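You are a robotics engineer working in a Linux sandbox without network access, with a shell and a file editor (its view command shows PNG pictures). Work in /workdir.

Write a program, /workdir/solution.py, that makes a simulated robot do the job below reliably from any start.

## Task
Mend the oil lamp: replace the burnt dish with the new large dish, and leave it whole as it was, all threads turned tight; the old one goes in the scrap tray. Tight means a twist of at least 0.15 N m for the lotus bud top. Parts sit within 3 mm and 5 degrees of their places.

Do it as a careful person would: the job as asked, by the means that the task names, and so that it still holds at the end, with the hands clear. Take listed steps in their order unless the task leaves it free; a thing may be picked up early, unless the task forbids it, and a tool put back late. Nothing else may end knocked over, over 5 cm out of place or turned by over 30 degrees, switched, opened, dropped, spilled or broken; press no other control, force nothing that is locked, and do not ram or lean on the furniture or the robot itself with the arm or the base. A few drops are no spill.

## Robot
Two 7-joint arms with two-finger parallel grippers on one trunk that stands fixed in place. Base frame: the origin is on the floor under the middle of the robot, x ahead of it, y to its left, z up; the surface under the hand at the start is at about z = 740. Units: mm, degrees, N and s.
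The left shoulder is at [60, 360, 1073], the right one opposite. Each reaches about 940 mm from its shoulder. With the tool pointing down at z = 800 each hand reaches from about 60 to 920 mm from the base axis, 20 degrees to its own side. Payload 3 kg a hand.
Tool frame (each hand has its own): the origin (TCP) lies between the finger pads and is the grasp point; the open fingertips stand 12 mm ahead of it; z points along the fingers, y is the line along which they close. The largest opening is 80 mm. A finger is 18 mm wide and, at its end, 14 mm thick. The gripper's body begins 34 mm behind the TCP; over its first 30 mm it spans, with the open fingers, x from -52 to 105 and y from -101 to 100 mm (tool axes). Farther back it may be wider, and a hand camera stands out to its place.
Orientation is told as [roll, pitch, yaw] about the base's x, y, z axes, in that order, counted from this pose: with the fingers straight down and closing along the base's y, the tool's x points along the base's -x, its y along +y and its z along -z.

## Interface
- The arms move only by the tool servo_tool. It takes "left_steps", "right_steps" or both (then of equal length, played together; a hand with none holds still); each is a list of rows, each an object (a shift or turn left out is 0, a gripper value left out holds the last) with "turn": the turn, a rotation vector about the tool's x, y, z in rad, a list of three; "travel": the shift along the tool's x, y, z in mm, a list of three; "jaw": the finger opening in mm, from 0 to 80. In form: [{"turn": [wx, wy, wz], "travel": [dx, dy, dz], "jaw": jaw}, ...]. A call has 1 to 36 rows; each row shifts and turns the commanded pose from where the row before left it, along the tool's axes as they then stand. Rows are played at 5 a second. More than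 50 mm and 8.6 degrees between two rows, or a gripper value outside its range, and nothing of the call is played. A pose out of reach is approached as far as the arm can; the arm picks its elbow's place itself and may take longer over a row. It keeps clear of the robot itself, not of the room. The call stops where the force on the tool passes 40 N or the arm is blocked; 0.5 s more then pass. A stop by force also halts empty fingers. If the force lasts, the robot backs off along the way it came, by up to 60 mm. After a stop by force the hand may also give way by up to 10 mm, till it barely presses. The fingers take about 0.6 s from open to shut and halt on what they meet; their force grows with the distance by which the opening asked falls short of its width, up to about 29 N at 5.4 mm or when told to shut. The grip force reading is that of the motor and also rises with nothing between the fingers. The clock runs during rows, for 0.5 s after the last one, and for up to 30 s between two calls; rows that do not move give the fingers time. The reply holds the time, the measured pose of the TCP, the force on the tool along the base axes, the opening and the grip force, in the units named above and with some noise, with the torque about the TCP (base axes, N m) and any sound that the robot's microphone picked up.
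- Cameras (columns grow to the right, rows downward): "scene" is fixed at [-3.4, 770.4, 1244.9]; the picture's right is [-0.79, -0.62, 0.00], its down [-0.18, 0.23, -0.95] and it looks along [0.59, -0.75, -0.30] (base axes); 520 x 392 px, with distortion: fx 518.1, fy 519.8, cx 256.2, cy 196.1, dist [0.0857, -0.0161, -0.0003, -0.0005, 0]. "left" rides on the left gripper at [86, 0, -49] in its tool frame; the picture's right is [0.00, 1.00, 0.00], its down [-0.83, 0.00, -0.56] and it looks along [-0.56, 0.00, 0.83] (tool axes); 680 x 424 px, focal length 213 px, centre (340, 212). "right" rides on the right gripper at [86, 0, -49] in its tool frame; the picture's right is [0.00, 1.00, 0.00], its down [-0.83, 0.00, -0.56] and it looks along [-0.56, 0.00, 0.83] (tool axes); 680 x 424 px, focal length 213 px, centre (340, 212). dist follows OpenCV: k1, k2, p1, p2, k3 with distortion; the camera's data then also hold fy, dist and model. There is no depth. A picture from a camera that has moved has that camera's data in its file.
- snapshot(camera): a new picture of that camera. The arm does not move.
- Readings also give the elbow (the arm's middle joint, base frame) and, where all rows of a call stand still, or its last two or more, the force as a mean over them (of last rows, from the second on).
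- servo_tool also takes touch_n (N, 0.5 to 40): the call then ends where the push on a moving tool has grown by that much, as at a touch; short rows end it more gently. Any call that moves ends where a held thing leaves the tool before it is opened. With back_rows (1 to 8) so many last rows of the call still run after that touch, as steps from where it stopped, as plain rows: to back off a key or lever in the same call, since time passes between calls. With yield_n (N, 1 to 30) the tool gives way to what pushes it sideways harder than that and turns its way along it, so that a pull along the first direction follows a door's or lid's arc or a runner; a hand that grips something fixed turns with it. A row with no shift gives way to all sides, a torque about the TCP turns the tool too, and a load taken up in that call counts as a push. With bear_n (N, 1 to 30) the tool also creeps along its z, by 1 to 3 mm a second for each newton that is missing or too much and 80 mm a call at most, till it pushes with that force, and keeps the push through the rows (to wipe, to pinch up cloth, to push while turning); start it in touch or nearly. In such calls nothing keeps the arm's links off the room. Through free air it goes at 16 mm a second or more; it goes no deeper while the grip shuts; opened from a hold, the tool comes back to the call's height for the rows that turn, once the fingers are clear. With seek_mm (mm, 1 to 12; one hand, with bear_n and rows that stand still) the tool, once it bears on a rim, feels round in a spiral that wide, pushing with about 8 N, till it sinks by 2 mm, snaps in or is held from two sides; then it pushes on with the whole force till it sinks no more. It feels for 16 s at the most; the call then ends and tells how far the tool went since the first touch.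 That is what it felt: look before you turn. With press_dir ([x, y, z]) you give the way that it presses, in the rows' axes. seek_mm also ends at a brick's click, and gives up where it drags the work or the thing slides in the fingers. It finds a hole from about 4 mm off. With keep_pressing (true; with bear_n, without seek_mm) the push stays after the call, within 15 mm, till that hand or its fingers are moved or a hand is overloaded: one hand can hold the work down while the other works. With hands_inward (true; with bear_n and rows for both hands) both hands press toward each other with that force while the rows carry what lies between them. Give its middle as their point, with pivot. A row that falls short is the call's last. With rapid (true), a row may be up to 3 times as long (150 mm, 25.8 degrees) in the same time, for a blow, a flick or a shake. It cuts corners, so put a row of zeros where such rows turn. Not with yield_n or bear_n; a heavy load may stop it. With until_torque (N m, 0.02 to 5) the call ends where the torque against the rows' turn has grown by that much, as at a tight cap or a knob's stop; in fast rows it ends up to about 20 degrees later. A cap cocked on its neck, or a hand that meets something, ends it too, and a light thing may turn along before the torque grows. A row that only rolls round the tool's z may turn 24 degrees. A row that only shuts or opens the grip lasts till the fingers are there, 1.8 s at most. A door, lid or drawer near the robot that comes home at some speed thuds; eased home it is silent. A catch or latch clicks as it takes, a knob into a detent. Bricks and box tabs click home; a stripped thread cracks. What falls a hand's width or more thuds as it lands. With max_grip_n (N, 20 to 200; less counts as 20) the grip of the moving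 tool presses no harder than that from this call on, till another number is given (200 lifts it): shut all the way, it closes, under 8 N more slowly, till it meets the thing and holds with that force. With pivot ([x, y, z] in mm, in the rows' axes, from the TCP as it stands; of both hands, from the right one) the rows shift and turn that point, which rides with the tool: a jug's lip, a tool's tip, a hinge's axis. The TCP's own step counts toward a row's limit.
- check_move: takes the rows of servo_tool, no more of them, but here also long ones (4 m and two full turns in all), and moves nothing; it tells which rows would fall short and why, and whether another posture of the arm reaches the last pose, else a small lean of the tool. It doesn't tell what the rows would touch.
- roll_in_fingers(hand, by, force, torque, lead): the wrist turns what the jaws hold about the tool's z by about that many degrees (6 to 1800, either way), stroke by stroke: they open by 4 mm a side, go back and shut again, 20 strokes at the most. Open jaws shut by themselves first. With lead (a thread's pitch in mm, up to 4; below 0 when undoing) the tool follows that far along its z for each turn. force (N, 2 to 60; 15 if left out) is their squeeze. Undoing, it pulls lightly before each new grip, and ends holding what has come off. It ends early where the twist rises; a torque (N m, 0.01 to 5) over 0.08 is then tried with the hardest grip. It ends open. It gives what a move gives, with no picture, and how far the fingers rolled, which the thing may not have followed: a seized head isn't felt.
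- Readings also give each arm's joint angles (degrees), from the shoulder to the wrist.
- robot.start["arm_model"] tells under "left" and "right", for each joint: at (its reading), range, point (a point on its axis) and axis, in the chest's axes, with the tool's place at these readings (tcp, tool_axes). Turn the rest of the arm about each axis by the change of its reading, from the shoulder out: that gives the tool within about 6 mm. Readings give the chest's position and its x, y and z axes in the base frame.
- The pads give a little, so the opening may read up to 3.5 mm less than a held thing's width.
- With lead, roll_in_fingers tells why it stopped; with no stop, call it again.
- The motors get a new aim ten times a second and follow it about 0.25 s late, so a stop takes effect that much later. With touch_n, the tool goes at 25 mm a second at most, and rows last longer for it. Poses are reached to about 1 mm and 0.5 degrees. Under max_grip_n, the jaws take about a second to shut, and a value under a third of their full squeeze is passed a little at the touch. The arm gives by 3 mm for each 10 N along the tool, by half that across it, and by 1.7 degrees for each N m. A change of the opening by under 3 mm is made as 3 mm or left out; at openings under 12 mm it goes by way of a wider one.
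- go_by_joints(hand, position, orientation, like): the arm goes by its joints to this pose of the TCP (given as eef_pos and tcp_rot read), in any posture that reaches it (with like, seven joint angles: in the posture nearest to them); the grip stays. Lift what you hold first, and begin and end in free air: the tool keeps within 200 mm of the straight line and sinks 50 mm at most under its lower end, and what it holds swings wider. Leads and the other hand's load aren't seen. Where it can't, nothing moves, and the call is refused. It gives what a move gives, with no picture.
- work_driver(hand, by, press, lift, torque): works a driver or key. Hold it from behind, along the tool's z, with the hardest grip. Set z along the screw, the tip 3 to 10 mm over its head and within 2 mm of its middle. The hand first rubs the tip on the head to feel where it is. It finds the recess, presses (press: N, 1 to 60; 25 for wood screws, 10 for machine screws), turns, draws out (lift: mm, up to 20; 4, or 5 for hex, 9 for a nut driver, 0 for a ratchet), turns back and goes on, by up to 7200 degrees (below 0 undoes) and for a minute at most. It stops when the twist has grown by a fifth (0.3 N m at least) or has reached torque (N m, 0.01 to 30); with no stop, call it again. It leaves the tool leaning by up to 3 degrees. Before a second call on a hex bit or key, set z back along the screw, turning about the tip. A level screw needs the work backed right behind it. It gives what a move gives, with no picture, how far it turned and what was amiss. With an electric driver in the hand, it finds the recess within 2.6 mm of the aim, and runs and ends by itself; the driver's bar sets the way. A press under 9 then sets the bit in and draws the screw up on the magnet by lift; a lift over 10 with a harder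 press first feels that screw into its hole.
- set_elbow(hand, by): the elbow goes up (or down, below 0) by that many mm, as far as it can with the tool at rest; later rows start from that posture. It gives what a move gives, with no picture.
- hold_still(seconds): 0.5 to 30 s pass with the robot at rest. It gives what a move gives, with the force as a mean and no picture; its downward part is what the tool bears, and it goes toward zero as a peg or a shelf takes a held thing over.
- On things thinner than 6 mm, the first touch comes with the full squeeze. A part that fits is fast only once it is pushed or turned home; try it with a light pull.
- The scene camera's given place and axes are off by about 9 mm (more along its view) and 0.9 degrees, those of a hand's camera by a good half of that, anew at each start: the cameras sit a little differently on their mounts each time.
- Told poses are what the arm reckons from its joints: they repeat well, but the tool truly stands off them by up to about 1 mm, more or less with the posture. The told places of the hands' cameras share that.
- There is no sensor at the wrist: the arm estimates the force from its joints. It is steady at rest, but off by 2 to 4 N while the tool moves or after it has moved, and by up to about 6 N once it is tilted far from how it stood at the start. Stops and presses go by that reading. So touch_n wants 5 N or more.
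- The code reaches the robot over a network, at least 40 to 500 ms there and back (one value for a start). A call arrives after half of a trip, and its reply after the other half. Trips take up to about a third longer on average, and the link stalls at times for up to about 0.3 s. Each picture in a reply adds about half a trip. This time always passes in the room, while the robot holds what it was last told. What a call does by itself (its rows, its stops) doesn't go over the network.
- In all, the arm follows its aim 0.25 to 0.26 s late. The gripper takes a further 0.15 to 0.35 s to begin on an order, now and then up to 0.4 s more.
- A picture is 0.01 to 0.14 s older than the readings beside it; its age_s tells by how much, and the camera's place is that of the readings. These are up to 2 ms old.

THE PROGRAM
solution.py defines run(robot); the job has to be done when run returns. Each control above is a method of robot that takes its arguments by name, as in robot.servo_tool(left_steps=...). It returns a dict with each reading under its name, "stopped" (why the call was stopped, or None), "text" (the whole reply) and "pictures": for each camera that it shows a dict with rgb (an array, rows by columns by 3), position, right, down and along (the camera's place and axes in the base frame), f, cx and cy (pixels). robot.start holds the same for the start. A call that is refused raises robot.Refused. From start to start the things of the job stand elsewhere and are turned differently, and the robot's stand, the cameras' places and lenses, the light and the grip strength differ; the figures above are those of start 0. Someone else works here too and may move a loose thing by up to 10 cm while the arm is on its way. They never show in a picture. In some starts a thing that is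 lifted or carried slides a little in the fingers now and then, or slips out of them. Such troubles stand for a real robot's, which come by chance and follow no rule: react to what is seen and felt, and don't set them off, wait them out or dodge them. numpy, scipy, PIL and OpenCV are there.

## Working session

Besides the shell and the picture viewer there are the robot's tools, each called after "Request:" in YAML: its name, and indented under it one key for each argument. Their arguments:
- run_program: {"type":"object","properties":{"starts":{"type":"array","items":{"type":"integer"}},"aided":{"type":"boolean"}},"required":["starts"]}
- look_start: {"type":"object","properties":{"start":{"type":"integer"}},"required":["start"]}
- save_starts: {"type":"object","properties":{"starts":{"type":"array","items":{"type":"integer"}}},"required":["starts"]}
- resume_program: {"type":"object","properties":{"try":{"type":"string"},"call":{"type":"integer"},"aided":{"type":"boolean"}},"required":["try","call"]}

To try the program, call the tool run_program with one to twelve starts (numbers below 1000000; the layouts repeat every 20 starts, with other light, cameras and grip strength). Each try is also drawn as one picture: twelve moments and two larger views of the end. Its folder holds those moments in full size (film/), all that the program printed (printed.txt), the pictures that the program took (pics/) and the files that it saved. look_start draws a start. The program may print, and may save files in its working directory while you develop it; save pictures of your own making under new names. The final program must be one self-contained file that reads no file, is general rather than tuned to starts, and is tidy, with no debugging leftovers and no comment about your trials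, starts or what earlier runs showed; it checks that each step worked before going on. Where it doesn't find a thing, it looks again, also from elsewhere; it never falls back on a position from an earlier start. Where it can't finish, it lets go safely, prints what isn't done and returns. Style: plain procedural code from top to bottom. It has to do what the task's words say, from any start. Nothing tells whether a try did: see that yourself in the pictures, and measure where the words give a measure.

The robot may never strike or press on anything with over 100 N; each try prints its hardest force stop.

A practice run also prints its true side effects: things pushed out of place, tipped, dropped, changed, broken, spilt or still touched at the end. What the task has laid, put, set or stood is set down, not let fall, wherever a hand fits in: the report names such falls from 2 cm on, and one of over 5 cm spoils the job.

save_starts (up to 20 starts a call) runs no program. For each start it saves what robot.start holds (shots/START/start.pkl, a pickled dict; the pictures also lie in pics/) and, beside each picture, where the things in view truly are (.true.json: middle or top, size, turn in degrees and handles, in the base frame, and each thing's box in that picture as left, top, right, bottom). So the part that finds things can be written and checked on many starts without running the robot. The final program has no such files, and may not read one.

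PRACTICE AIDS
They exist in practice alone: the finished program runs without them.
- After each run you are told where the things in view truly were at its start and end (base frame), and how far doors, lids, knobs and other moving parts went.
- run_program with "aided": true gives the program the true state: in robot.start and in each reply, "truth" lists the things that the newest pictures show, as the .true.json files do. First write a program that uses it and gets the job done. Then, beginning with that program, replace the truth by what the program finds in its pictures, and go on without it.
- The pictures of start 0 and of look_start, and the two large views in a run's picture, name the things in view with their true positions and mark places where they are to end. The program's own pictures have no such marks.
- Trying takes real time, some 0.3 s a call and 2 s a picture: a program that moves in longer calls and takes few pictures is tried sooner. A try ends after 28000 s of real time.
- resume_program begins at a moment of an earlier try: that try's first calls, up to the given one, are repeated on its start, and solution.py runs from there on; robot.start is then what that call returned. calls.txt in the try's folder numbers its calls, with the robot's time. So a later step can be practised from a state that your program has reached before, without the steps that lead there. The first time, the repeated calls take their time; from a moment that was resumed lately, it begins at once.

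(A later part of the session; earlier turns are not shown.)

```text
, 6 at its end (1 is at the shoulder); short by 128.0 mm and 33.0 degrees; another posture of the arm reaches the last pose)', 'truth': [{'name': 'oil lamp foot', 'centre': [425.0, 102.0, 830.0], 'size': [112.0, 112.0, 180.0], 'yaw': 124.0, 'tilt': 0, 'foot_top_z': [740.0, 920.0]}, {'name': 'lamp stem', 'centre': [425.0, 102.0, 793.0], 'size': [32.0, 32.0, 31.0], 'yaw': 124.0, 'tilt': 0, 'foot_top_z': [778.0, 809.0]}, {'name': 'large dish', 'centre': [562.0, -186.0, 754.0], 'size': [118.0, 112.0, 28.0], 'yaw': 85.0, 'tilt': 0, 'foot_top_z': [740.0, 768.0]}, {'name': 'lamp spool', 'centre': [425.0, 102.0, 850.0], 'size': [24.0, 24.0, 26.0], 'yaw': 124.0, 'tilt': 0, 'foot_top_z': [837.0, 863.0]}, {'name': 'small dish', 'centre': [429.0, 104.0, 877.0], 'size': [80.0, 76.0, 28.0], 'yaw': 124.0, 'tilt': 0, 'foot_top_z': [863.0, 891.0]}, {'name': 'red enamel bead', 'centre': [425.0, 102.0, 900.0], 'size': [29.0, 29.0, 18.0], 'yaw': 124.0, 'tilt': 0, 'foot_top_z': [891.0, 909.0]}, {'name': 'lotus bud top', 'centre': [425.0, 102.0, 929.0], 'size': [28.0, 28.0, 40.0], 'yaw': 124.0, 'tilt': 0, 'foot_top_z': [909.0, 949.0]}, {'name': 'burnt dish', 'centre': [430.0, 105.0, 823.0], 'size': [118.0, 112.0, 28.0], 'yaw': 124.0, 'tilt': 0, 'foot_top_z': [809.0, 837.0]}, {'name': 'scrap', 'top': [371.0, -200.0, 744.0], 'size': [164.0, 154.0], 'yaw': -90.0}, {'name': 'red gift box right inner wall', 'centre': [403.0, 359.0, 741.0], 'handles': [[403.0, 338.0, 741.0]], 'moves': 'turns', 'axis': [-1.0, 0.0, 0.0], 'pivot': [403.0, 387.0, 741.0], 'now': 0.0, 'shut_open': [90.0, 0.0]}, {'name': 'oil lamp leaflet', 'centre': [770.0, 51.0, 873.0], 'size': [420.0, 193.0, 265.0], 'yaw': -92.0, 'tilt': 0, 'foot_top_z': [740.0, 1005.0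]}, {'name': 'red gift box right wall top', 'centre': [403.0, 390.0, 741.0], 'moves': 'turns', 'axis': [-1.0, 0.0, 0.0], 'pivot': [403.0, 394.0, 741.0], 'now': 0.0, 'shut_open': [90.0, 0.0]}, {'name': 'scrap tray', 'centre': [371.0, -200.0, 755.0], 'size': [170.0, 160.0, 30.0], 'yaw': -90.0, 'tilt': 0, 'foot_top_z': [740.0, 770.0]}, {'name': 'red gift box right outer wall', 'centre': [403.0, 423.0, 741.0], 'moves': 'turns', 'axis': [-1.0, 0.0, 0.0], 'pivot': [403.0, 452.0, 741.0], 'now': -0.0, 'shut_open': [90.0, 0.0]}, {'name': 'red gift box right back ear', 'centre': [485.0, 432.0, 741.0], 'handles': [[481.0, 413.0, 741.0]], 'moves': 'turns', 'axis': [-1.0, 0.0, 0.0], 'pivot': [487.0, 455.0, 741.0], 'now': 0.0, 'shut_open': [90.0, 0.0]}], 'pictures': {}}

start 7: the program ran to its end; ended at 27 s after 19 calls; force stops 0; side effects: none; picture: runs/010_start7/film.png
truly, at the start (base frame, mm): oil lamp foot middle [576.0, 184.0, 830.0], turned 79.0 degrees; lamp stem middle [576.0, 184.0, 793.0], turned 79.0 degrees; large dish middle [579.0, 28.0, 754.0], turned 98.0 degrees; lamp spool middle [576.0, 184.0, 850.0], turned 79.0 degrees; small dish middle [580.0, 183.0, 877.0], turned 79.0 degrees; red enamel bead middle [576.0, 184.0, 900.0], turned 79.0 degrees; lotus bud top middle [576.0, 184.0, 929.0], turned 79.0 degrees; burnt dish middle [582.0, 183.0, 823.0], turned 79.0 degrees; scrap top [371.0, -100.0, 744.0], turned -90.0 degrees; red gift box right inner wall middle [404.0, 458.0, 741.0], turned to 0.0 degrees (shut 90.0, open 0.0)
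truly, at the end (base frame, mm): oil lamp foot middle [576.0, 184.0, 830.0], turned 79.0 degrees; lamp stem middle [576.0, 184.0, 793.0], turned 79.0 degrees; large dish middle [579.0, 28.0, 754.0], turned 98.0 degrees; lamp spool middle [576.0, 184.0, 850.0], turned 79.0 degrees; small dish middle [580.0, 183.0, 877.0], turned 79.0 degrees; red enamel bead middle [576.0, 184.0, 900.0], turned 79.0 degrees; lotus bud top middle [576.0, 184.0, 929.0], turned 79.0 degrees; burnt dish middle [582.0, 183.0, 823.0], turned 79.0 degrees; scrap top [371.0, -100.0, 744.0], turned -90.0 degrees; oil lamp leaflet middle [805.0, 119.0, 873.0], turned -89.0 degrees; red gift box right inner wall middle [404.0, 458.0, 741.0], turned to 0.0 degrees (shut 90.0, open 0.0); scrap tray middle [371.0, -100.0, 755.0], turned -90.0 degrees; red gift box right wall top middle [404.0, 490.0, 741.0], turned to 0.0 degrees (shut 90.0, open 0.0); red gift box right lid wing middle [569.0, 542.0, 741.0], turned to 0.0 degrees (shut 90.0, open 0.0); red gift box right back ear middle [485.0, 531.0, 741.0], turned to 0.0 degrees (shut 90.0, open 0.0)
truly, parts that move: red gift box right inner wall turns from 90 (shut) to 0 (open) degrees: 0 at the start, 0 to 0 on the way, 0 at the end; red gift box right wall top turns from 90 (shut) to 0 (open) degrees: 0 at the start, 0 to 0 on the way, 0 at the end; red gift box right back ear turns from 90 (shut) to 0 (open) degrees: 0 at the start, 0 to 0 on the way, 0 at the end; red gift box right lid wing turns from 90 (shut) to 0 (open) degrees: 0 at the start, 0 to 0 on the way, 0 at the end; red gift box right outer wall turns from 90 (shut) to 0 (open) degrees: -0 at the start, -0 to -0 on the way, -0 at the end
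he shoulder); short by 133.0 mm and 32.0 degrees; another posture of the arm reaches the last pose)', 'truth': [{'name': 'oil lamp foot', 'centre': [576.0, 184.0, 830.0], 'size': [112.0, 112.0, 180.0], 'yaw': 79.0, 'tilt': 0, 'foot_top_z': [740.0, 920.0]}, {'name': 'lamp stem', 'centre': [576.0, 184.0, 793.0], 'size': [32.0, 32.0, 31.0], 'yaw': 79.0, 'tilt': 0, 'foot_top_z': [778.0, 809.0]}, {'name': 'large dish', 'centre': [579.0, 28.0, 754.0], 'size': [118.0, 112.0, 28.0], 'yaw': 98.0, 'tilt': 0, 'foot_top_z': [740.0, 768.0]}, {'name': 'lamp spool', 'centre': [576.0, 184.0, 850.0], 'size': [24.0, 24.0, 26.0], 'yaw': 79.0, 'tilt': 0, 'foot_top_z': [837.0, 863.0]}, {'name': 'small dish', 'centre': [580.0, 183.0, 877.0], 'size': [80.0, 76.0, 28.0], 'yaw': 79.0, 'tilt': 0, 'foot_top_z': [863.0, 891.0]}, {'name': 'red enamel bead', 'centre': [576.0, 184.0, 900.0], 'size': [29.0, 29.0, 18.0], 'yaw': 79.0, 'tilt': 0, 'foot_top_z': [891.0, 909.0]}, {'name': 'lotus bud top', 'centre': [576.0, 184.0, 929.0], 'size': [28.0, 28.0, 40.0], 'yaw': 79.0, 'tilt': 0, 'foot_top_z': [909.0, 949.0]}, {'name': 'burnt dish', 'centre': [582.0, 183.0, 823.0], 'size': [118.0, 112.0, 28.0], 'yaw': 79.0, 'tilt': 0, 'foot_top_z': [809.0, 837.0]}, {'name': 'scrap', 'top': [371.0, -100.0, 744.0], 'size': [164.0, 154.0], 'yaw': -90.0}, {'name': 'oil lamp leaflet', 'centre': [805.0, 119.0, 873.0], 'size': [420.0, 193.0, 265.0], 'yaw': -89.0, 'tilt': 0, 'foot_top_z': [740.0, 1005.0]}, {'name': 'red gift box right inner wall', 'centre': [404.0, 458.0, 741.0], 'handles': [[404.0, 438.0, 741.0]], 'moves': 'turns', 'axis': [-1.0, 0.0, 0.0], 'pivot': [404.0, 487.0, 741.0], 'now': 0.0, 'shut_open': [90.0, 0.0]}, {'name': 'scrap tray', 'centre': [371.0, -100.0, 755.0], 'size': [170.0, 160.0, 30.0], 'yaw': -90.0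, 'tilt': 0, 'foot_top_z': [740.0, 770.0]}, {'name': 'red gift box right wall top', 'centre': [404.0, 490.0, 741.0], 'moves': 'turns', 'axis': [-1.0, 0.0, 0.0], 'pivot': [404.0, 494.0, 741.0], 'now': 0.0, 'shut_open': [90.0, 0.0]}, {'name': 'red gift box right lid wing', 'centre': [569.0, 542.0, 741.0], 'handles': [[580.0, 522.0, 741.0]], 'moves': 'turns', 'axis': [-1.0, 0.0, 0.0], 'pivot': [566.0, 563.0, 741.0], 'now': 0.0, 'shut_open': [90.0, 0.0]}, {'name': 'red gift box right back ear', 'centre': [485.0, 531.0, 741.0], 'handles': [[481.0, 513.0, 741.0]], 'moves': 'turns', 'axis': [-1.0, 0.0, 0.0], 'pivot': [487.0, 555.0, 741.0], 'now': 0.0, 'shut_open': [90.0, 0.0]}], 'pictures': {}}

start 8: the program ran to its end; ended at 26 s after 19 calls; force stops 0; side effects: none; picture: runs/010_start8/film.png
truly, at the start (base frame, mm): oil lamp foot middle [447.0, 199.0, 830.0], turned 106.0 degrees; lamp stem middle [447.0, 199.0, 793.0], turned 106.0 degrees; large dish middle [614.0, -61.0, 754.0], turned 103.0 degrees; lamp spool middle [447.0, 199.0, 850.0], turned 106.0 degrees; small dish middle [451.0, 200.0, 877.0], turned 106.0 degrees; red enamel bead middle [447.0, 199.0, 900.0], turned 106.0 degrees; lotus bud top middle [447.0, 199.0, 929.0], turned 106.0 degrees; burnt dish middle [453.0, 201.0, 823.0], turned 106.0 degrees; scrap top [421.0, -50.0, 744.0], turned -90.0 degrees; red gift box right inner wall middle [453.0, 509.0, 741.0], turned to 0.0 degrees (shut 90.0, open 0.0); red gift box right wall top middle [453.0, 540.0, 741.0], turned to 0.0 degrees (shut 90.0, open 0.0)
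truly, at the end (base frame, mm): oil lamp foot middle [447.0, 199.0, 830.0], turned 106.0 degrees; lamp stem middle [447.0, 199.0, 793.0], turned 106.0 degrees; large dish middle [614.0, -61.0, 754.0], turned 103.0 degrees; lamp spool middle [447.0, 199.0, 850.0], turned 106.0 degrees; small dish middle [451.0, 200.0, 877.0], turned 106.0 degrees; red enamel bead middle [447.0, 199.0, 900.0], turned 106.0 degrees; lotus bud top middle [447.0, 199.0, 929.0], turned 106.0 degrees; burnt dish middle [453.0, 201.0, 823.0], turned 106.0 degrees; scrap top [421.0, -50.0, 744.0], turned -90.0 degrees; scrap tray middle [421.0, -50.0, 755.0], turned -90.0 degrees; red gift box right inner wall middle [453.0, 509.0, 741.0], turned to 0.0 degrees (shut 90.0, open 0.0); oil lamp leaflet middle [838.0, 98.0, 873.0], turned -97.0 degrees
truly, parts that move: red gift box right inner wall turns from 90 (shut) to 0 (open) degrees: 0 at the start, 0 to 0 on the way, 0 at the end; red gift box right wall top turns from 90 (shut) to 0 (open) degrees: 0 at the start, 0 to 0 on the way, 0 at the end
me': 'oil lamp leaflet', 'centre': [838.0, 98.0, 873.0], 'size': [420.0, 193.0, 265.0], 'yaw': -97.0, 'tilt': 0, 'foot_top_z': [740.0, 1005.0]}], 'pictures': {}}
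{'stopped': None, 'text': 'left hand would fall short: row 1 (row 1: joint 5, 6 at its end (1 is at the shoulder); short by 133.0 mm and 30.0 degrees; another posture of the arm reaches the last pose)', 'left hand would fall short': 'row 1 (row 1: joint 5, 6 at its end (1 is at the shoulder); short by 133.0 mm and 30.0 degrees; another posture of the arm reaches the last pose)', 'truth': [{'name': 'oil lamp foot', 'centre': [447.0, 199.0, 830.0], 'size': [112.0, 112.0, 180.0], 'yaw': 106.0, 'tilt': 0, 'foot_top_z': [740.0, 920.0]}, {'name': 'lamp stem', 'centre': [447.0, 199.0, 793.0], 'size': [32.0, 32.0, 31.0], 'yaw': 106.0, 'tilt': 0, 'foot_top_z': [778.0, 809.0]}, {'name': 'large dish', 'centre': [614.0, -61.0, 754.0], 'size': [118.0, 112.0, 28.0], 'yaw': 103.0, 'tilt': 0, 'foot_top_z': [740.0, 768.0]}, {'name': 'lamp spool', 'centre': [447.0, 199.0, 850.0], 'size': [24.0, 24.0, 26.0], 'yaw': 106.0, 'tilt': 0, 'foot_top_z': [837.0, 863.0]}, {'name': 'small dish', 'centre': [451.0, 200.0, 877.0], 'size': [80.0, 76.0, 28.0], 'yaw': 106.0, 'tilt': 0, 'foot_top_z': [863.0, 891.0]}, {'name': 'red enamel bead', 'centre': [447.0, 199.0, 900.0], 'size': [29.0, 29.0, 18.0], 'yaw': 106.0, 'tilt': 0, 'foot_top_z': [891.0, 909.0]}, {'name': 'lotus bud top', 'centre': [447.0, 199.0, 929.0], 'size': [28.0, 28.0, 40.0], 'yaw': 106.0, 'tilt': 0, 'foot_top_z': [909.0, 949.0]}, {'name': 'burnt dish', 'centre': [453.0, 201.0, 823.0], 'size': [118.0, 112.0, 28.0], 'yaw': 106.0, 'tilt': 0, 'foot_top_z': [809.0, 837.0]}, {'name': 'scrap', 'top': [421.0, -50.0, 744.0], 'size': [164.0, 154.0], 'yaw': -90.0}, {'name': 'scrap tray', 'centre': [421.0, -50.0, 755.0], 'size': [170.0, 160.0, 30.0], 'yaw': -90.0, 'tilt': 0, 'foot_top_z': [740.0, 770.0]}, {'name': 'red gift box right inner wall', 'centre':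 [453.0, 509.0, 741.0], 'handles': [[453.0, 488.0, 741.0]], 'moves': 'turns', 'axis': [-1.0, 0.0, 0.0], 'pivot': [453.0, 537.0, 741.0], 'now': 0.0, 'shut_open': [90.0, 0.0]}, {'name': 'red gift box right wall top', 'centre': [453.0, 540.0, 741.0], 'moves': 'turns', 'axis': [-1.0, 0.0, 0.0], 'pivot': [453.0, 544.0, 741.0], 'now': 0.0, 'shut_open': [90.0, 0.0]}, {'name': 'oil lamp leaflet', 'centre': [838.0, 98.0, 873.0], 'size': [420.0, 193.0, 265.0], 'yaw': -97.0, 'tilt': 0, 'foot_top_z': [740.0, 1005.0]}], 'pictures': {}}

start 9: the program ran to its end; ended at 25 s after 19 calls; force stops 0; side effects: none; picture: runs/010_start9/film.png
truly, at the start (base frame, mm): oil lamp foot middle [375.0, 163.0, 830.0], turned 120.0 degrees; large dish middle [590.0, -114.0, 754.0], turned 89.0 degrees; lamp spool middle [375.0, 163.0, 850.0], turned 120.0 degrees; small dish middle [379.0, 165.0, 877.0], turned 120.0 degrees; red enamel bead middle [375.0, 163.0, 900.0], turned 120.0 degrees; lotus bud top middle [375.0, 163.0, 929.0], turned 120.0 degrees; burnt dish middle [381.0, 166.0, 823.0], turned 120.0 degrees; scrap top [397.0, -163.0, 744.0], turned 110.0 degrees; red gift box right back ear middle [485.0, 482.0, 741.0], turned to 0.0 degrees (shut 90.0, open 0.0); red gift box right inner wall middle [403.0, 409.0, 741.0], turned to 0.0 degrees (shut 90.0, open 0.0); red gift box right lid wing middle [568.0, 492.0, 741.0], turned to 0.0 degrees (shut 90.0, open 0.0); red gift box right wall top middle [403.0, 440.0, 741.0], turned to 0.0 degrees (shut 90.0, open 0.0); red gift box right outer wall middle [403.0, 473.0, 741.0], turned to -0.0 degrees (shut 90.0, open 0.0); scrap tray middle [397.0, -163.0, 755.0], turned 110.0 degrees; red gift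 box right front ear middle [322.0, 482.0, 741.0], turned to -0.0 degrees (shut 90.0, open 0.0); red gift box back wall middle [486.0, 600.0, 741.0], turned to -0.0 degrees (shut 90.0, open 0.0)
truly, at the end (base frame, mm): oil lamp foot middle [375.0, 163.0, 830.0], turned 120.0 degrees; lamp stem middle [375.0, 163.0, 793.0], turned 120.0 degrees; large dish middle [590.0, -114.0, 754.0], turned 89.0 degrees; small dish middle [379.0, 165.0, 877.0], turned 120.0 degrees; red enamel bead middle [375.0, 163.0, 900.0], turned 120.0 degrees; lotus bud top middle [375.0, 163.0, 929.0], turned 120.0 degrees; burnt dish middle [381.0, 166.0, 823.0], turned 120.0 degrees; scrap top [397.0, -163.0, 744.0], turned 110.0 degrees; red gift box right inner wall middle [403.0, 409.0, 741.0], turned to 0.0 degrees (shut 90.0, open 0.0); scrap tray middle [397.0, -163.0, 755.0], turned 110.0 degrees
truly, parts that move: red gift box right back ear turns from 90 (shut) to 0 (open) degrees: 0 at the start, 0 to 0 on the way, 0 at the end; red gift box right inner wall turns from 90 (shut) to 0 (open) degrees: 0 at the start, 0 to 0 on the way, 0 at the end; red gift box right lid wing turns from 90 (shut) to 0 (open) degrees: 0 at the start, 0 to 0 on the way, 0 at the end; red gift box right wall top turns from 90 (shut) to 0 (open) degrees: 0 at the start, 0 to 0 on the way, 0 at the end; red gift box right outer wall turns from 90 (shut) to 0 (open) degrees: -0 at the start, -0 to -0 on the way, -0 at the end; red gift box right front ear turns from 90 (shut) to 0 (open) degrees: -0 at the start, -0 to -0 on the way, -0 at the end; red gift box back wall turns from 90 (shut) to 0 (open) degrees: -0 at the start, -0 to -0 on the way, -0 at the end; red gift box lid turns from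 90 (shut) to 0 (open) degrees: -0 at the start, -0 to -0 on the way, -0 at the end
t pose)', 'left hand would fall short': 'row 1 (row 1: joint 5, 6 at its end (1 is at the shoulder); short by 136.0 mm and 30.0 degrees; another posture of the arm reaches the last pose)', 'truth': [{'name': 'oil lamp foot', 'centre': [375.0, 163.0, 830.0], 'size': [112.0, 112.0, 180.0], 'yaw': 120.0, 'tilt': 0, 'foot_top_z': [740.0, 920.0]}, {'name': 'large dish', 'centre': [590.0, -114.0, 754.0], 'size': [118.0, 112.0, 28.0], 'yaw': 89.0, 'tilt': 0, 'foot_top_z': [740.0, 768.0]}, {'name': 'lamp spool', 'centre': [375.0, 163.0, 850.0], 'size': [24.0, 24.0, 26.0], 'yaw': 120.0, 'tilt': 0, 'foot_top_z': [837.0, 863.0]}, {'name': 'small dish', 'centre': [379.0, 165.0, 877.0], 'size': [80.0, 76.0, 28.0], 'yaw': 120.0, 'tilt': 0, 'foot_top_z': [863.0, 891.0]}, {'name': 'red enamel bead', 'centre': [375.0, 163.0, 900.0], 'size': [29.0, 29.0, 18.0], 'yaw': 120.0, 'tilt': 0, 'foot_top_z': [891.0, 909.0]}, {'name': 'lotus bud top', 'centre': [375.0, 163.0, 929.0], 'size': [28.0, 28.0, 40.0], 'yaw': 120.0, 'tilt': 0, 'foot_top_z': [909.0, 949.0]}, {'name': 'burnt dish', 'centre': [381.0, 166.0, 823.0], 'size': [118.0, 112.0, 28.0], 'yaw': 120.0, 'tilt': 0, 'foot_top_z': [809.0, 837.0]}, {'name': 'scrap', 'top': [397.0, -163.0, 744.0], 'size': [164.0, 154.0], 'yaw': 110.0}, {'name': 'red gift box right inner wall', 'centre': [403.0, 409.0, 741.0], 'handles': [[403.0, 388.0, 741.0]], 'moves': 'turns', 'axis': [-1.0, 0.0, 0.0], 'pivot': [403.0, 437.0, 741.0], 'now': 0.0, 'shut_open': [90.0, 0.0]}, {'name': 'red gift box right wall top', 'centre': [403.0, 440.0, 741.0], 'moves': 'turns', 'axis': [-1.0, 0.0, 0.0], 'pivot': [403.0, 444.0, 741.0], 'now': 0.0, 'shut_open': [90.0, 0.0]}, {'name': 'red gift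 box right outer wall', 'centre': [403.0, 473.0, 741.0], 'moves': 'turns', 'axis': [-1.0, 0.0, 0.0], 'pivot': [403.0, 502.0, 741.0], 'now': -0.0, 'shut_open': [90.0, 0.0]}, {'name': 'red gift box right front ear', 'centre': [322.0, 482.0, 741.0], 'handles': [[326.0, 463.0, 741.0]], 'moves': 'turns', 'axis': [-1.0, 0.0, 0.0], 'pivot': [320.0, 505.0, 741.0], 'now': -0.0, 'shut_open': [90.0, 0.0]}, {'name': 'scrap tray', 'centre': [397.0, -163.0, 755.0], 'size': [170.0, 160.0, 30.0], 'yaw': 110.0, 'tilt': 0, 'foot_top_z': [740.0, 770.0]}, {'name': 'red gift box right back ear', 'centre': [485.0, 482.0, 741.0], 'handles': [[481.0, 463.0, 741.0]], 'moves': 'turns', 'axis': [-1.0, 0.0, 0.0], 'pivot': [487.0, 505.0, 741.0], 'now': 0.0, 'shut_open': [90.0, 0.0]}], 'pictures': {}}
```

```bash
cd /workdir; ls runs; cut -c1-900 runs/010_start0/printed.txt
```

```text
002_start0
003_start0
004_start0
005_start0
006_start0
007_start0
008_start0
009_start0
010_start0
010_start1
010_start2
010_start3
010_start4
010_start5
010_start6
010_start7
010_start8
010_start9
[-31.2, -6.8, 58.9, 121.1, 6.6, 62.9, 114.3]
{'stopped': None, 'text': 'left hand would fall short: row 1 (row 1: joint 7 at its end (1 is at the shoulder); short by 97.0 mm and 0.0 degrees; no clear posture reaches the last pose from here)', 'left hand would fall short': 'row 1 (row 1: joint 7 at its end (1 is at the shoulder); short by 97.0 mm and 0.0 degrees; no clear posture reaches the last pose from here)', 'truth': [{'name': 'oil lamp foot', 'centre': [542.0, 201.0, 830.0], 'size': [112.0, 112.0, 180.0], 'yaw': 108.0, 'tilt': 0, 'foot_top_z': [740.0, 920.0]}, {'name': 'lamp stem', 'centre': [542.0, 201.0, 793.0], 'size': [32.0, 32.0, 31.0], 'yaw': 108.0, 'tilt': 0, 'foot_top_z': [778.0, 809.0]}, {'name': 'large dish',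 'centre': [642.0, -61.0, 754.0], 'size': [118.0, 112.0, 28.0], 'yaw': 103.0, 'tilt': 0, 'foot_top_z': [740.0, 768.0]}, {'name': 'lamp spool', 'centre': [542.0, 201.0, 850.0], 'size': [24.0, 24.0, 26.0], 'yaw': 
{'stopped': None, 'text': 'left hand would fall short: row 1 (row 1: joint 5, 6 at its end (1 is at the shoulder); short by 132.0 mm and 31.0 degrees; another posture of the arm reaches the last pose)', 'left hand would fall short': 'row 1 (row 1: joint 5, 6 at its end (1 is at the shoulder); short by 132.0 mm and 31.0 degrees; another posture of the arm reaches the last pose)', 'truth': [{'name': 'oil lamp foot', 'centre': [542.0, 201.0, 830.0], 'size': [112.0, 112.0, 180.0], 'yaw': 108.0, 'tilt': 0, 'foot_top_z': [740.0, 920.0]}, {'name': 'lamp stem', 'centre': [542.0, 201.0, 793.0], 'size': [32.0, 32.0, 31.0], 'yaw': 108.0, 'tilt': 0, 'foot_top_z': [778.0, 809.0]}, {'name': 'large dish', 'centre': [642.0, -61.0, 754.0], 'size': [118.0, 112.0, 28.0], 'yaw': 103.0, 'tilt': 0, 'foot_top_z': [740.0, 768.0]}, {'name': 'lamp spool', 'centre': [542.0, 201.0, 850.0], 'size': [24.0, 24.0, 26.0
```

```bash
cd /workdir; ls; cat lib1.py; cat e9.py; cat lg.py; ls runs
```

```text
cams.py
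e1.py
e2.py
e3.py
e4.py
e5.py
e6.py
e7.py
e8.py
e9.py
g.py
lg.py
lib0.py
lib1.py
mont.py
pics
runs
sheet.py
shots
solution.py
start0
survey.py
view
import numpy as np, cv2, math, pickle
from scipy.spatial.transform import Rotation as Rot
R0=np.diag([-1.,1.,-1.])
S={};CMD={};LOG=[];RB=[None]
def rpy2R(r): return Rot.from_euler('xyz',r,degrees=True).as_matrix()@R0
def upd(r):
    S['r']=r
    for k,v in r.items():
        if k!='pictures': S[k]=v
    return r
def pose(h): return np.array(S[h+'_eef_pos'],float), rpy2R(S[h+'_tcp_rot'])
def begin(robot):
    RB[0]=robot;upd(robot.start)
    for h in('left','right'): CMD[h]=pose(h)
    for c in ('left','right','scene'):
        LOG.append({'cam':c,'tag':'start','pic':robot.start['pictures'][c],'S':{k:v for k,v in S.items() if k not in('r','truth')},'truth':robot.start.get('truth')})
def rows_to(p0,Ra,p1,Rb,step=45,ang=8):
    rv=Rot.from_matrix(Ra.T@Rb).as_rotvec()
    n=max(1,int(math.ceil(max(np.linalg.norm(p1-p0)/step,np.degrees(np.linalg.norm(rv))/ang))))
    rows=[];R=Ra
    for i in range(n):
        rows.append({'travel':[float(x) for x in R.T@((p1-p0)/n)],'turn':[float(x) for x in rv/n]})
        R=R@Rot.from_rotvec(rv/n).as_matrix()
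    return rows
def move(h,p,R=None,jaw=None,step=45,ang=8,settle=1,**kw):
    p0,Ra=CMD[h];p=np.array(p,float)
    if R is None: R=Ra
    rows=rows_to(p0,Ra,p,R,step,ang)+[{}]*(0 if kw else settle)
    if jaw is not None: rows[0]['jaw']=float(jaw)
    while rows:
        r=upd(RB[0].servo_tool(**{h+'_steps':rows[:36]},**kw)); rows=rows[36:]
        if r['stopped']: break
    q,Q=pose(h)
    if r['stopped']:
        d=(p-p0)/max(np.linalg.norm(p-p0),1e-9)
        CMD[h]=(p0+d*((q-p0)@d),R) if 'row\'s line' in r['stopped'] else (q,Q)
        if 'as much as was asked' not in r['stopped']: print('STOP',r['stopped'])
    else:
        k=0.25 if np.linalg.norm(q-p)<2.5 else 1
        if k==1: print('FAR',h,p,q,extra(r))
        CMD[h]=(p+k*(q-p),R@Rot.from_rotvec(k*Rot.from_matrix(R.T@Q).as_rotvec()).as_matrix())
    return r
def resync(h): CMD[h]=pose(h)
def jaw(h,w,**kw): return upd(RB[0].servo_tool(**{h+'_steps':[{'jaw':float(w)}]},**kw))
def truth(name,r=None):
    r=r or S['r']
    for t in r['truth']:
        if t['name']==name: return t
def snap(cam,tag=''):
    r=RB[0].snapshot(camera=cam)
    LOG.append({'cam':cam,'tag':tag,'pic':r['pictures'][cam],'S':{k:v for k,v in S.items() if k not in('r','arm_model','truth','text')},'truth':r.get('truth')})
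    return r
def dump(): pickle.dump(LOG,open('log.pkl','wb'))
def tilted(az,th):
    a,t=np.radians([az,th]); u=np.array([np.cos(a),np.sin(a),0]); up=np.array([0,0,1.])
    z=u*np.sin(t)-up*np.cos(t); x=u*np.cos(t)+up*np.sin(t)
    return np.column_stack([x,np.cross(z,x),z])
def at(p,z): return np.array([p[0],p[1],z],float)
def extra(r): return [l for l in r['text'].split('\n') if not l.startswith(('left_','right_','chest','clock','left joints','right joints'))]
def brief(r,keys=('foot','dish','spool','bead','lotus','tray')):
    return [(t['name'].split()[-1] if 'dish' not in t['name'] else t['name'].split()[0],*[int(x) for x in t.get('centre')],int(t.get('yaw')),t.get('tilt')) for t in r['truth'] if any(k in t['name'] for k in keys)]
def run(robot):
    begin(robot)
    L=np.array(truth('lotus bud top',robot.start)['centre'])
    move('right',[330,-500,1180],tilted(180,0))
    views=[([520,330,1130],180,0),([520,300,1130],-135,20),([520,300,1130],-90,40),([520,-40,1130],-90,40),([520,100,1130],-45,40),([520,100,1080],-90,0)]
    for p,az,th in views:
        move('left',p,tilted(az,th));snap('left','survey')
    print(S['left_joint angles'])
    move('left',at(L,1000),tilted(-90,0));snap('left','lamp')
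    move('left',at(L,1000),tilted(-60,40));snap('left','lamp')
    r=robot.check_move(left_steps=rows_to(*CMD['left'],np.array([700,-330,765.]),tilted(-60,40),step=2000,ang=200));print(r)
    r=robot.check_move(left_steps=rows_to(*CMD['left'],np.array([600,-150,765.]),tilted(40,40),step=2000,ang=200));print(r)
    dump()
import sys,pickle,cv2,numpy as np
# lg.py run out cols scale idx[:crop]...
run=sys.argv[1];out=sys.argv[2];cols=int(sys.argv[3]);sc=float(sys.argv[4])
L=pickle.load(open(f'runs/{run}/log.pkl','rb'))
ims=[]
for f in (sys.argv[5:] or [str(i) for i in range(len(L))]):
    crop=None
    if ':' in f: f,c=f.split(':'); crop=[int(x) for x in c.split(',')]
    im=L[int(f)]['pic']['rgb'][:,:,::-1]
    if crop: im=im[crop[1]:crop[3],crop[0]:crop[2]]
    im=cv2.resize(np.ascontiguousarray(im),None,fx=sc,fy=sc,interpolation=cv2.INTER_CUBIC if sc>1 else cv2.INTER_AREA)
    cv2.putText(im,f+' '+str(L[int(f)]['tag']),(3,14),0,0.45,(0,255,255),1)
    ims.append(im)
H=max(i.shape[0] for i in ims);W=max(i.shape[1] for i in ims)
ims=[cv2.copyMakeBorder(i,0,H-i.shape[0],0,W-i.shape[1],cv2.BORDER_CONSTANT) for i in ims]
while len(ims)%cols: ims.append(np.zeros_like(ims[0]))
cv2.imwrite(out,np.vstack([np.hstack(ims[i:i+cols]) for i in range(0,len(ims),cols)]))
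002_start0
003_start0
004_start0
005_start0
006_start0
007_start0
008_start0
009_start0
010_start0
010_start1
010_start2
010_start3
010_start4
010_start5
010_start6
010_start7
010_start8
010_start9
```

```bash
cd /workdir; python lg.py 010_start0 view/a.png 3 0.9 3 4 5 6 7 8 9 10 0; python - <<'E'
import pickle
L=pickle.load(open('runs/010_start0/log.pkl','rb'))
for t in L[5]['truth']: print(t)
print({k:v for k,v in L[5]['pic'].items() if k!='rgb'})
s=pickle.load(open('shots/0/start.pkl','rb'))
print(s.keys()); print(s['arm_model'])
E
```

```text
{'name': 'oil lamp foot', 'centre': [542.0, 201.0, 830.0], 'size': [112.0, 112.0, 180.0], 'yaw': 108.0, 'tilt': 0, 'foot_top_z': [740.0, 920.0]}
{'name': 'lamp stem', 'centre': [542.0, 201.0, 793.0], 'size': [32.0, 32.0, 31.0], 'yaw': 108.0, 'tilt': 0, 'foot_top_z': [778.0, 809.0]}
{'name': 'large dish', 'centre': [642.0, -61.0, 754.0], 'size': [118.0, 112.0, 28.0], 'yaw': 103.0, 'tilt': 0, 'foot_top_z': [740.0, 768.0]}
{'name': 'lamp spool', 'centre': [542.0, 201.0, 850.0], 'size': [24.0, 24.0, 26.0], 'yaw': 108.0, 'tilt': 0, 'foot_top_z': [837.0, 863.0]}
{'name': 'small dish', 'centre': [545.0, 202.0, 877.0], 'size': [80.0, 76.0, 28.0], 'yaw': 108.0, 'tilt': 0, 'foot_top_z': [863.0, 891.0]}
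{'name': 'red enamel bead', 'centre': [542.0, 201.0, 900.0], 'size': [29.0, 29.0, 18.0], 'yaw': 108.0, 'tilt': 0, 'foot_top_z': [891.0, 909.0]}
{'name': 'lotus bud top', 'centre': [542.0, 201.0, 929.0], 'size': [28.0, 28.0, 40.0], 'yaw': 108.0, 'tilt': 0, 'foot_top_z': [909.0, 949.0]}
{'name': 'burnt dish', 'centre': [547.0, 203.0, 823.0], 'size': [118.0, 112.0, 28.0], 'yaw': 108.0, 'tilt': 0, 'foot_top_z': [809.0, 837.0]}
{'name': 'scrap', 'top': [495.0, -29.0, 744.0], 'size': [164.0, 154.0], 'yaw': -5.0}
{'name': 'red gift box right inner wall', 'centre': [453.0, 509.0, 741.0], 'handles': [[453.0, 488.0, 741.0]], 'moves': 'turns', 'axis': [-1.0, 0.0, 0.0], 'pivot': [453.0, 537.0, 741.0], 'now': 0.0, 'shut_open': [90.0, 0.0]}
{'position': array([ 519.1,  265.1, 1222.2]), 'right': array([-1.0e+00,  6.0e-04, -2.5e-03]), 'down': array([ 8.00e-04,  9.95e-01, -9.97e-02]), 'along': array([ 0.0024, -0.0997, -0.995 ]), 'f': 212.9, 'cx': 340.0, 'cy': 212.0, 'age_s': 0.029}
dict_keys(['stopped', 'text', 'clock', 'left_eef_pos', 'left_tcp_rot', 'left_wrist_force', 'left_wrist_torque', 'left_finger_gap', 'left_grasp_force', 'left_joint angles', 'left_elbow', 'right_eef_pos', 'right_tcp_rot', 'right_wrist_force', 'right_wrist_torque', 'right_finger_gap', 'right_grasp_force', 'right_joint angles', 'right_elbow', 'chest position', 'chest axes', 'pictures', 'arm_model'])
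{'left': {'at': [-10.89, -21.48, 0.29, 133.21, 0.07, 68.25, -10.59], 'range': [[-164.0, 164.0], [-99.0, 99.0], [-164.0, 164.0], [6.0, 174.0], [-164.0, 164.0], [-33.0, 179.0], [-209.0, 119.0]], 'point': [[60.0, 360.0, 0.0], [60.0, 360.0, 0.0], [-53.6, 338.1, 294.0], [21.8, 352.2, 324.3], [402.4, 423.7, 258.7], [402.4, 423.7, 258.7], [488.9, 440.1, 151.8]], 'axis': [[0.0, 0.0, -1.0], [-0.1889, 0.982, 0.0], [0.3596, 0.0692, -0.9305], [-0.1843, 0.9829, 0.0018], [-0.9129, -0.1719, 0.3702], [-0.1847, 0.9828, 0.0007], [-0.0003, -0.0008, 1.0]], 'slides': [False, False, False, False, False, False, False], 'tcp': [489.0, 440.1, 51.8], 'tool_axes': [[-1.0, -0.0009, -0.0003], [-0.0009, 1.0, 0.0008], [0.0003, 0.0008, -1.0]]}, 'right': {'at': [19.25, -3.22, 5.57, 112.72, 0.3, 70.54, 24.67], 'range': [[-164.0, 164.0], [-99.0, 99.0], [-164.0, 164.0], [6.0, 174.0], [-164.0, 164.0], [-33.0, 179.0], [-209.0, 119.0]], 'point': [[60.0, -360.0, 0.0], [60.0, -360.0, 0.0], [43.3, -365.8, 315.5], [118.0, -331.3, 320.1], [471.7, -168.1, 269.6], [471.7, -168.1, 269.6], [551.5, -131.4, 162.5]], 'axis': [[0.0, 0.0, 1.0], [-0.3297, 0.9441, 0.0], [-0.053, -0.0185, 0.9984], [-0.4196, 0.9077, -0.0054], [0.8563, 0.3938, -0.3341], [-0.418, 0.9084, -0.0005], [-0.0007, -0.0009, -1.0]], 'slides': [False, False, False, False, False, False, False], 'tcp': [551.5, -131.5, 62.5], 'tool_axes': [[-1.0, -0.0007, 0.0007], [-0.0007, 1.0, -0.0009], [-0.0007, -0.0009, -1.0]]}}
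```

View /workdir/view/a.png

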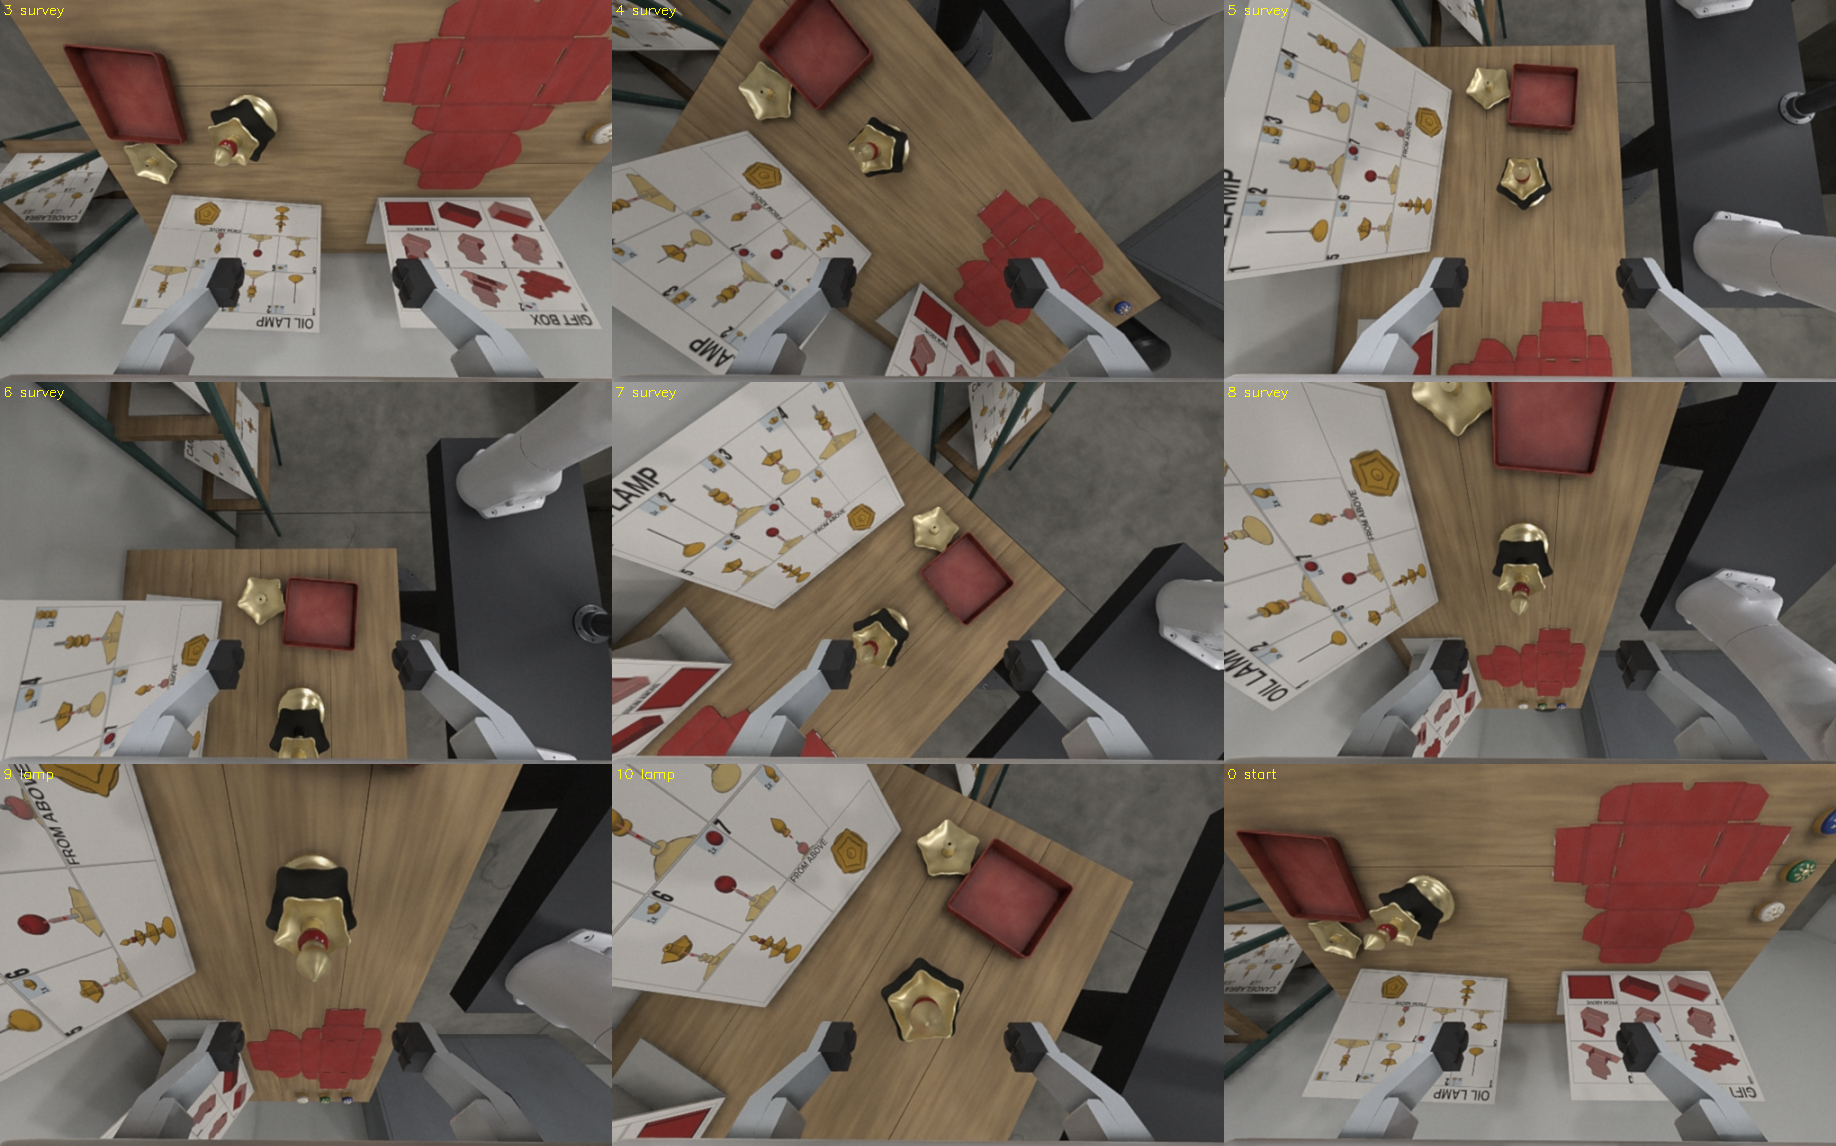

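```bash
cd /workdir; cat > lgm.py <<'E'
import sys,pickle,cv2,numpy as np
# lgm.py out cols scale run:idx[:crop]...
out=sys.argv[1];cols=int(sys.argv[2]);sc=float(sys.argv[3])
ims=[];C={}
for f in sys.argv[4:]:
    a=f.split(':');run=a[0]
    if run not in C: C={run:pickle.load(open(f'runs/{run}/log.pkl','rb'))}
    e=C[run][int(a[1])]
    im=e['pic']['rgb'][:,:,::-1]
    if len(a)>2: crop=[int(x) for x in a[2].split(',')]; im=im[crop[1]:crop[3],crop[0]:crop[2]]
    im=cv2.resize(np.ascontiguousarray(im),None,fx=sc,fy=sc,interpolation=cv2.INTER_CUBIC if sc>1 else cv2.INTER_AREA)
    cv2.putText(im,run+' '+a[1]+' '+str(e['tag']),(3,14),0,0.45,(0,255,255),1)
    ims.append(im)
H=max(i.shape[0] for i in ims);W=max(i.shape[1] for i in ims)
ims=[cv2.copyMakeBorder(i,0,H-i.shape[0],0,W-i.shape[1],cv2.BORDER_CONSTANT) for i in ims]
while len(ims)%cols: ims.append(np.zeros_like(ims[0]))
cv2.imwrite(out,np.vstack([np.hstack(ims[i:i+cols]) for i in range(0,len(ims),cols)]))
E
python lgm.py view/a.png 3 0.9 $(for i in 1 2 3 4 5 6 7 8 9; do echo 010_start$i:10; done)
```

```text
(no output)
```

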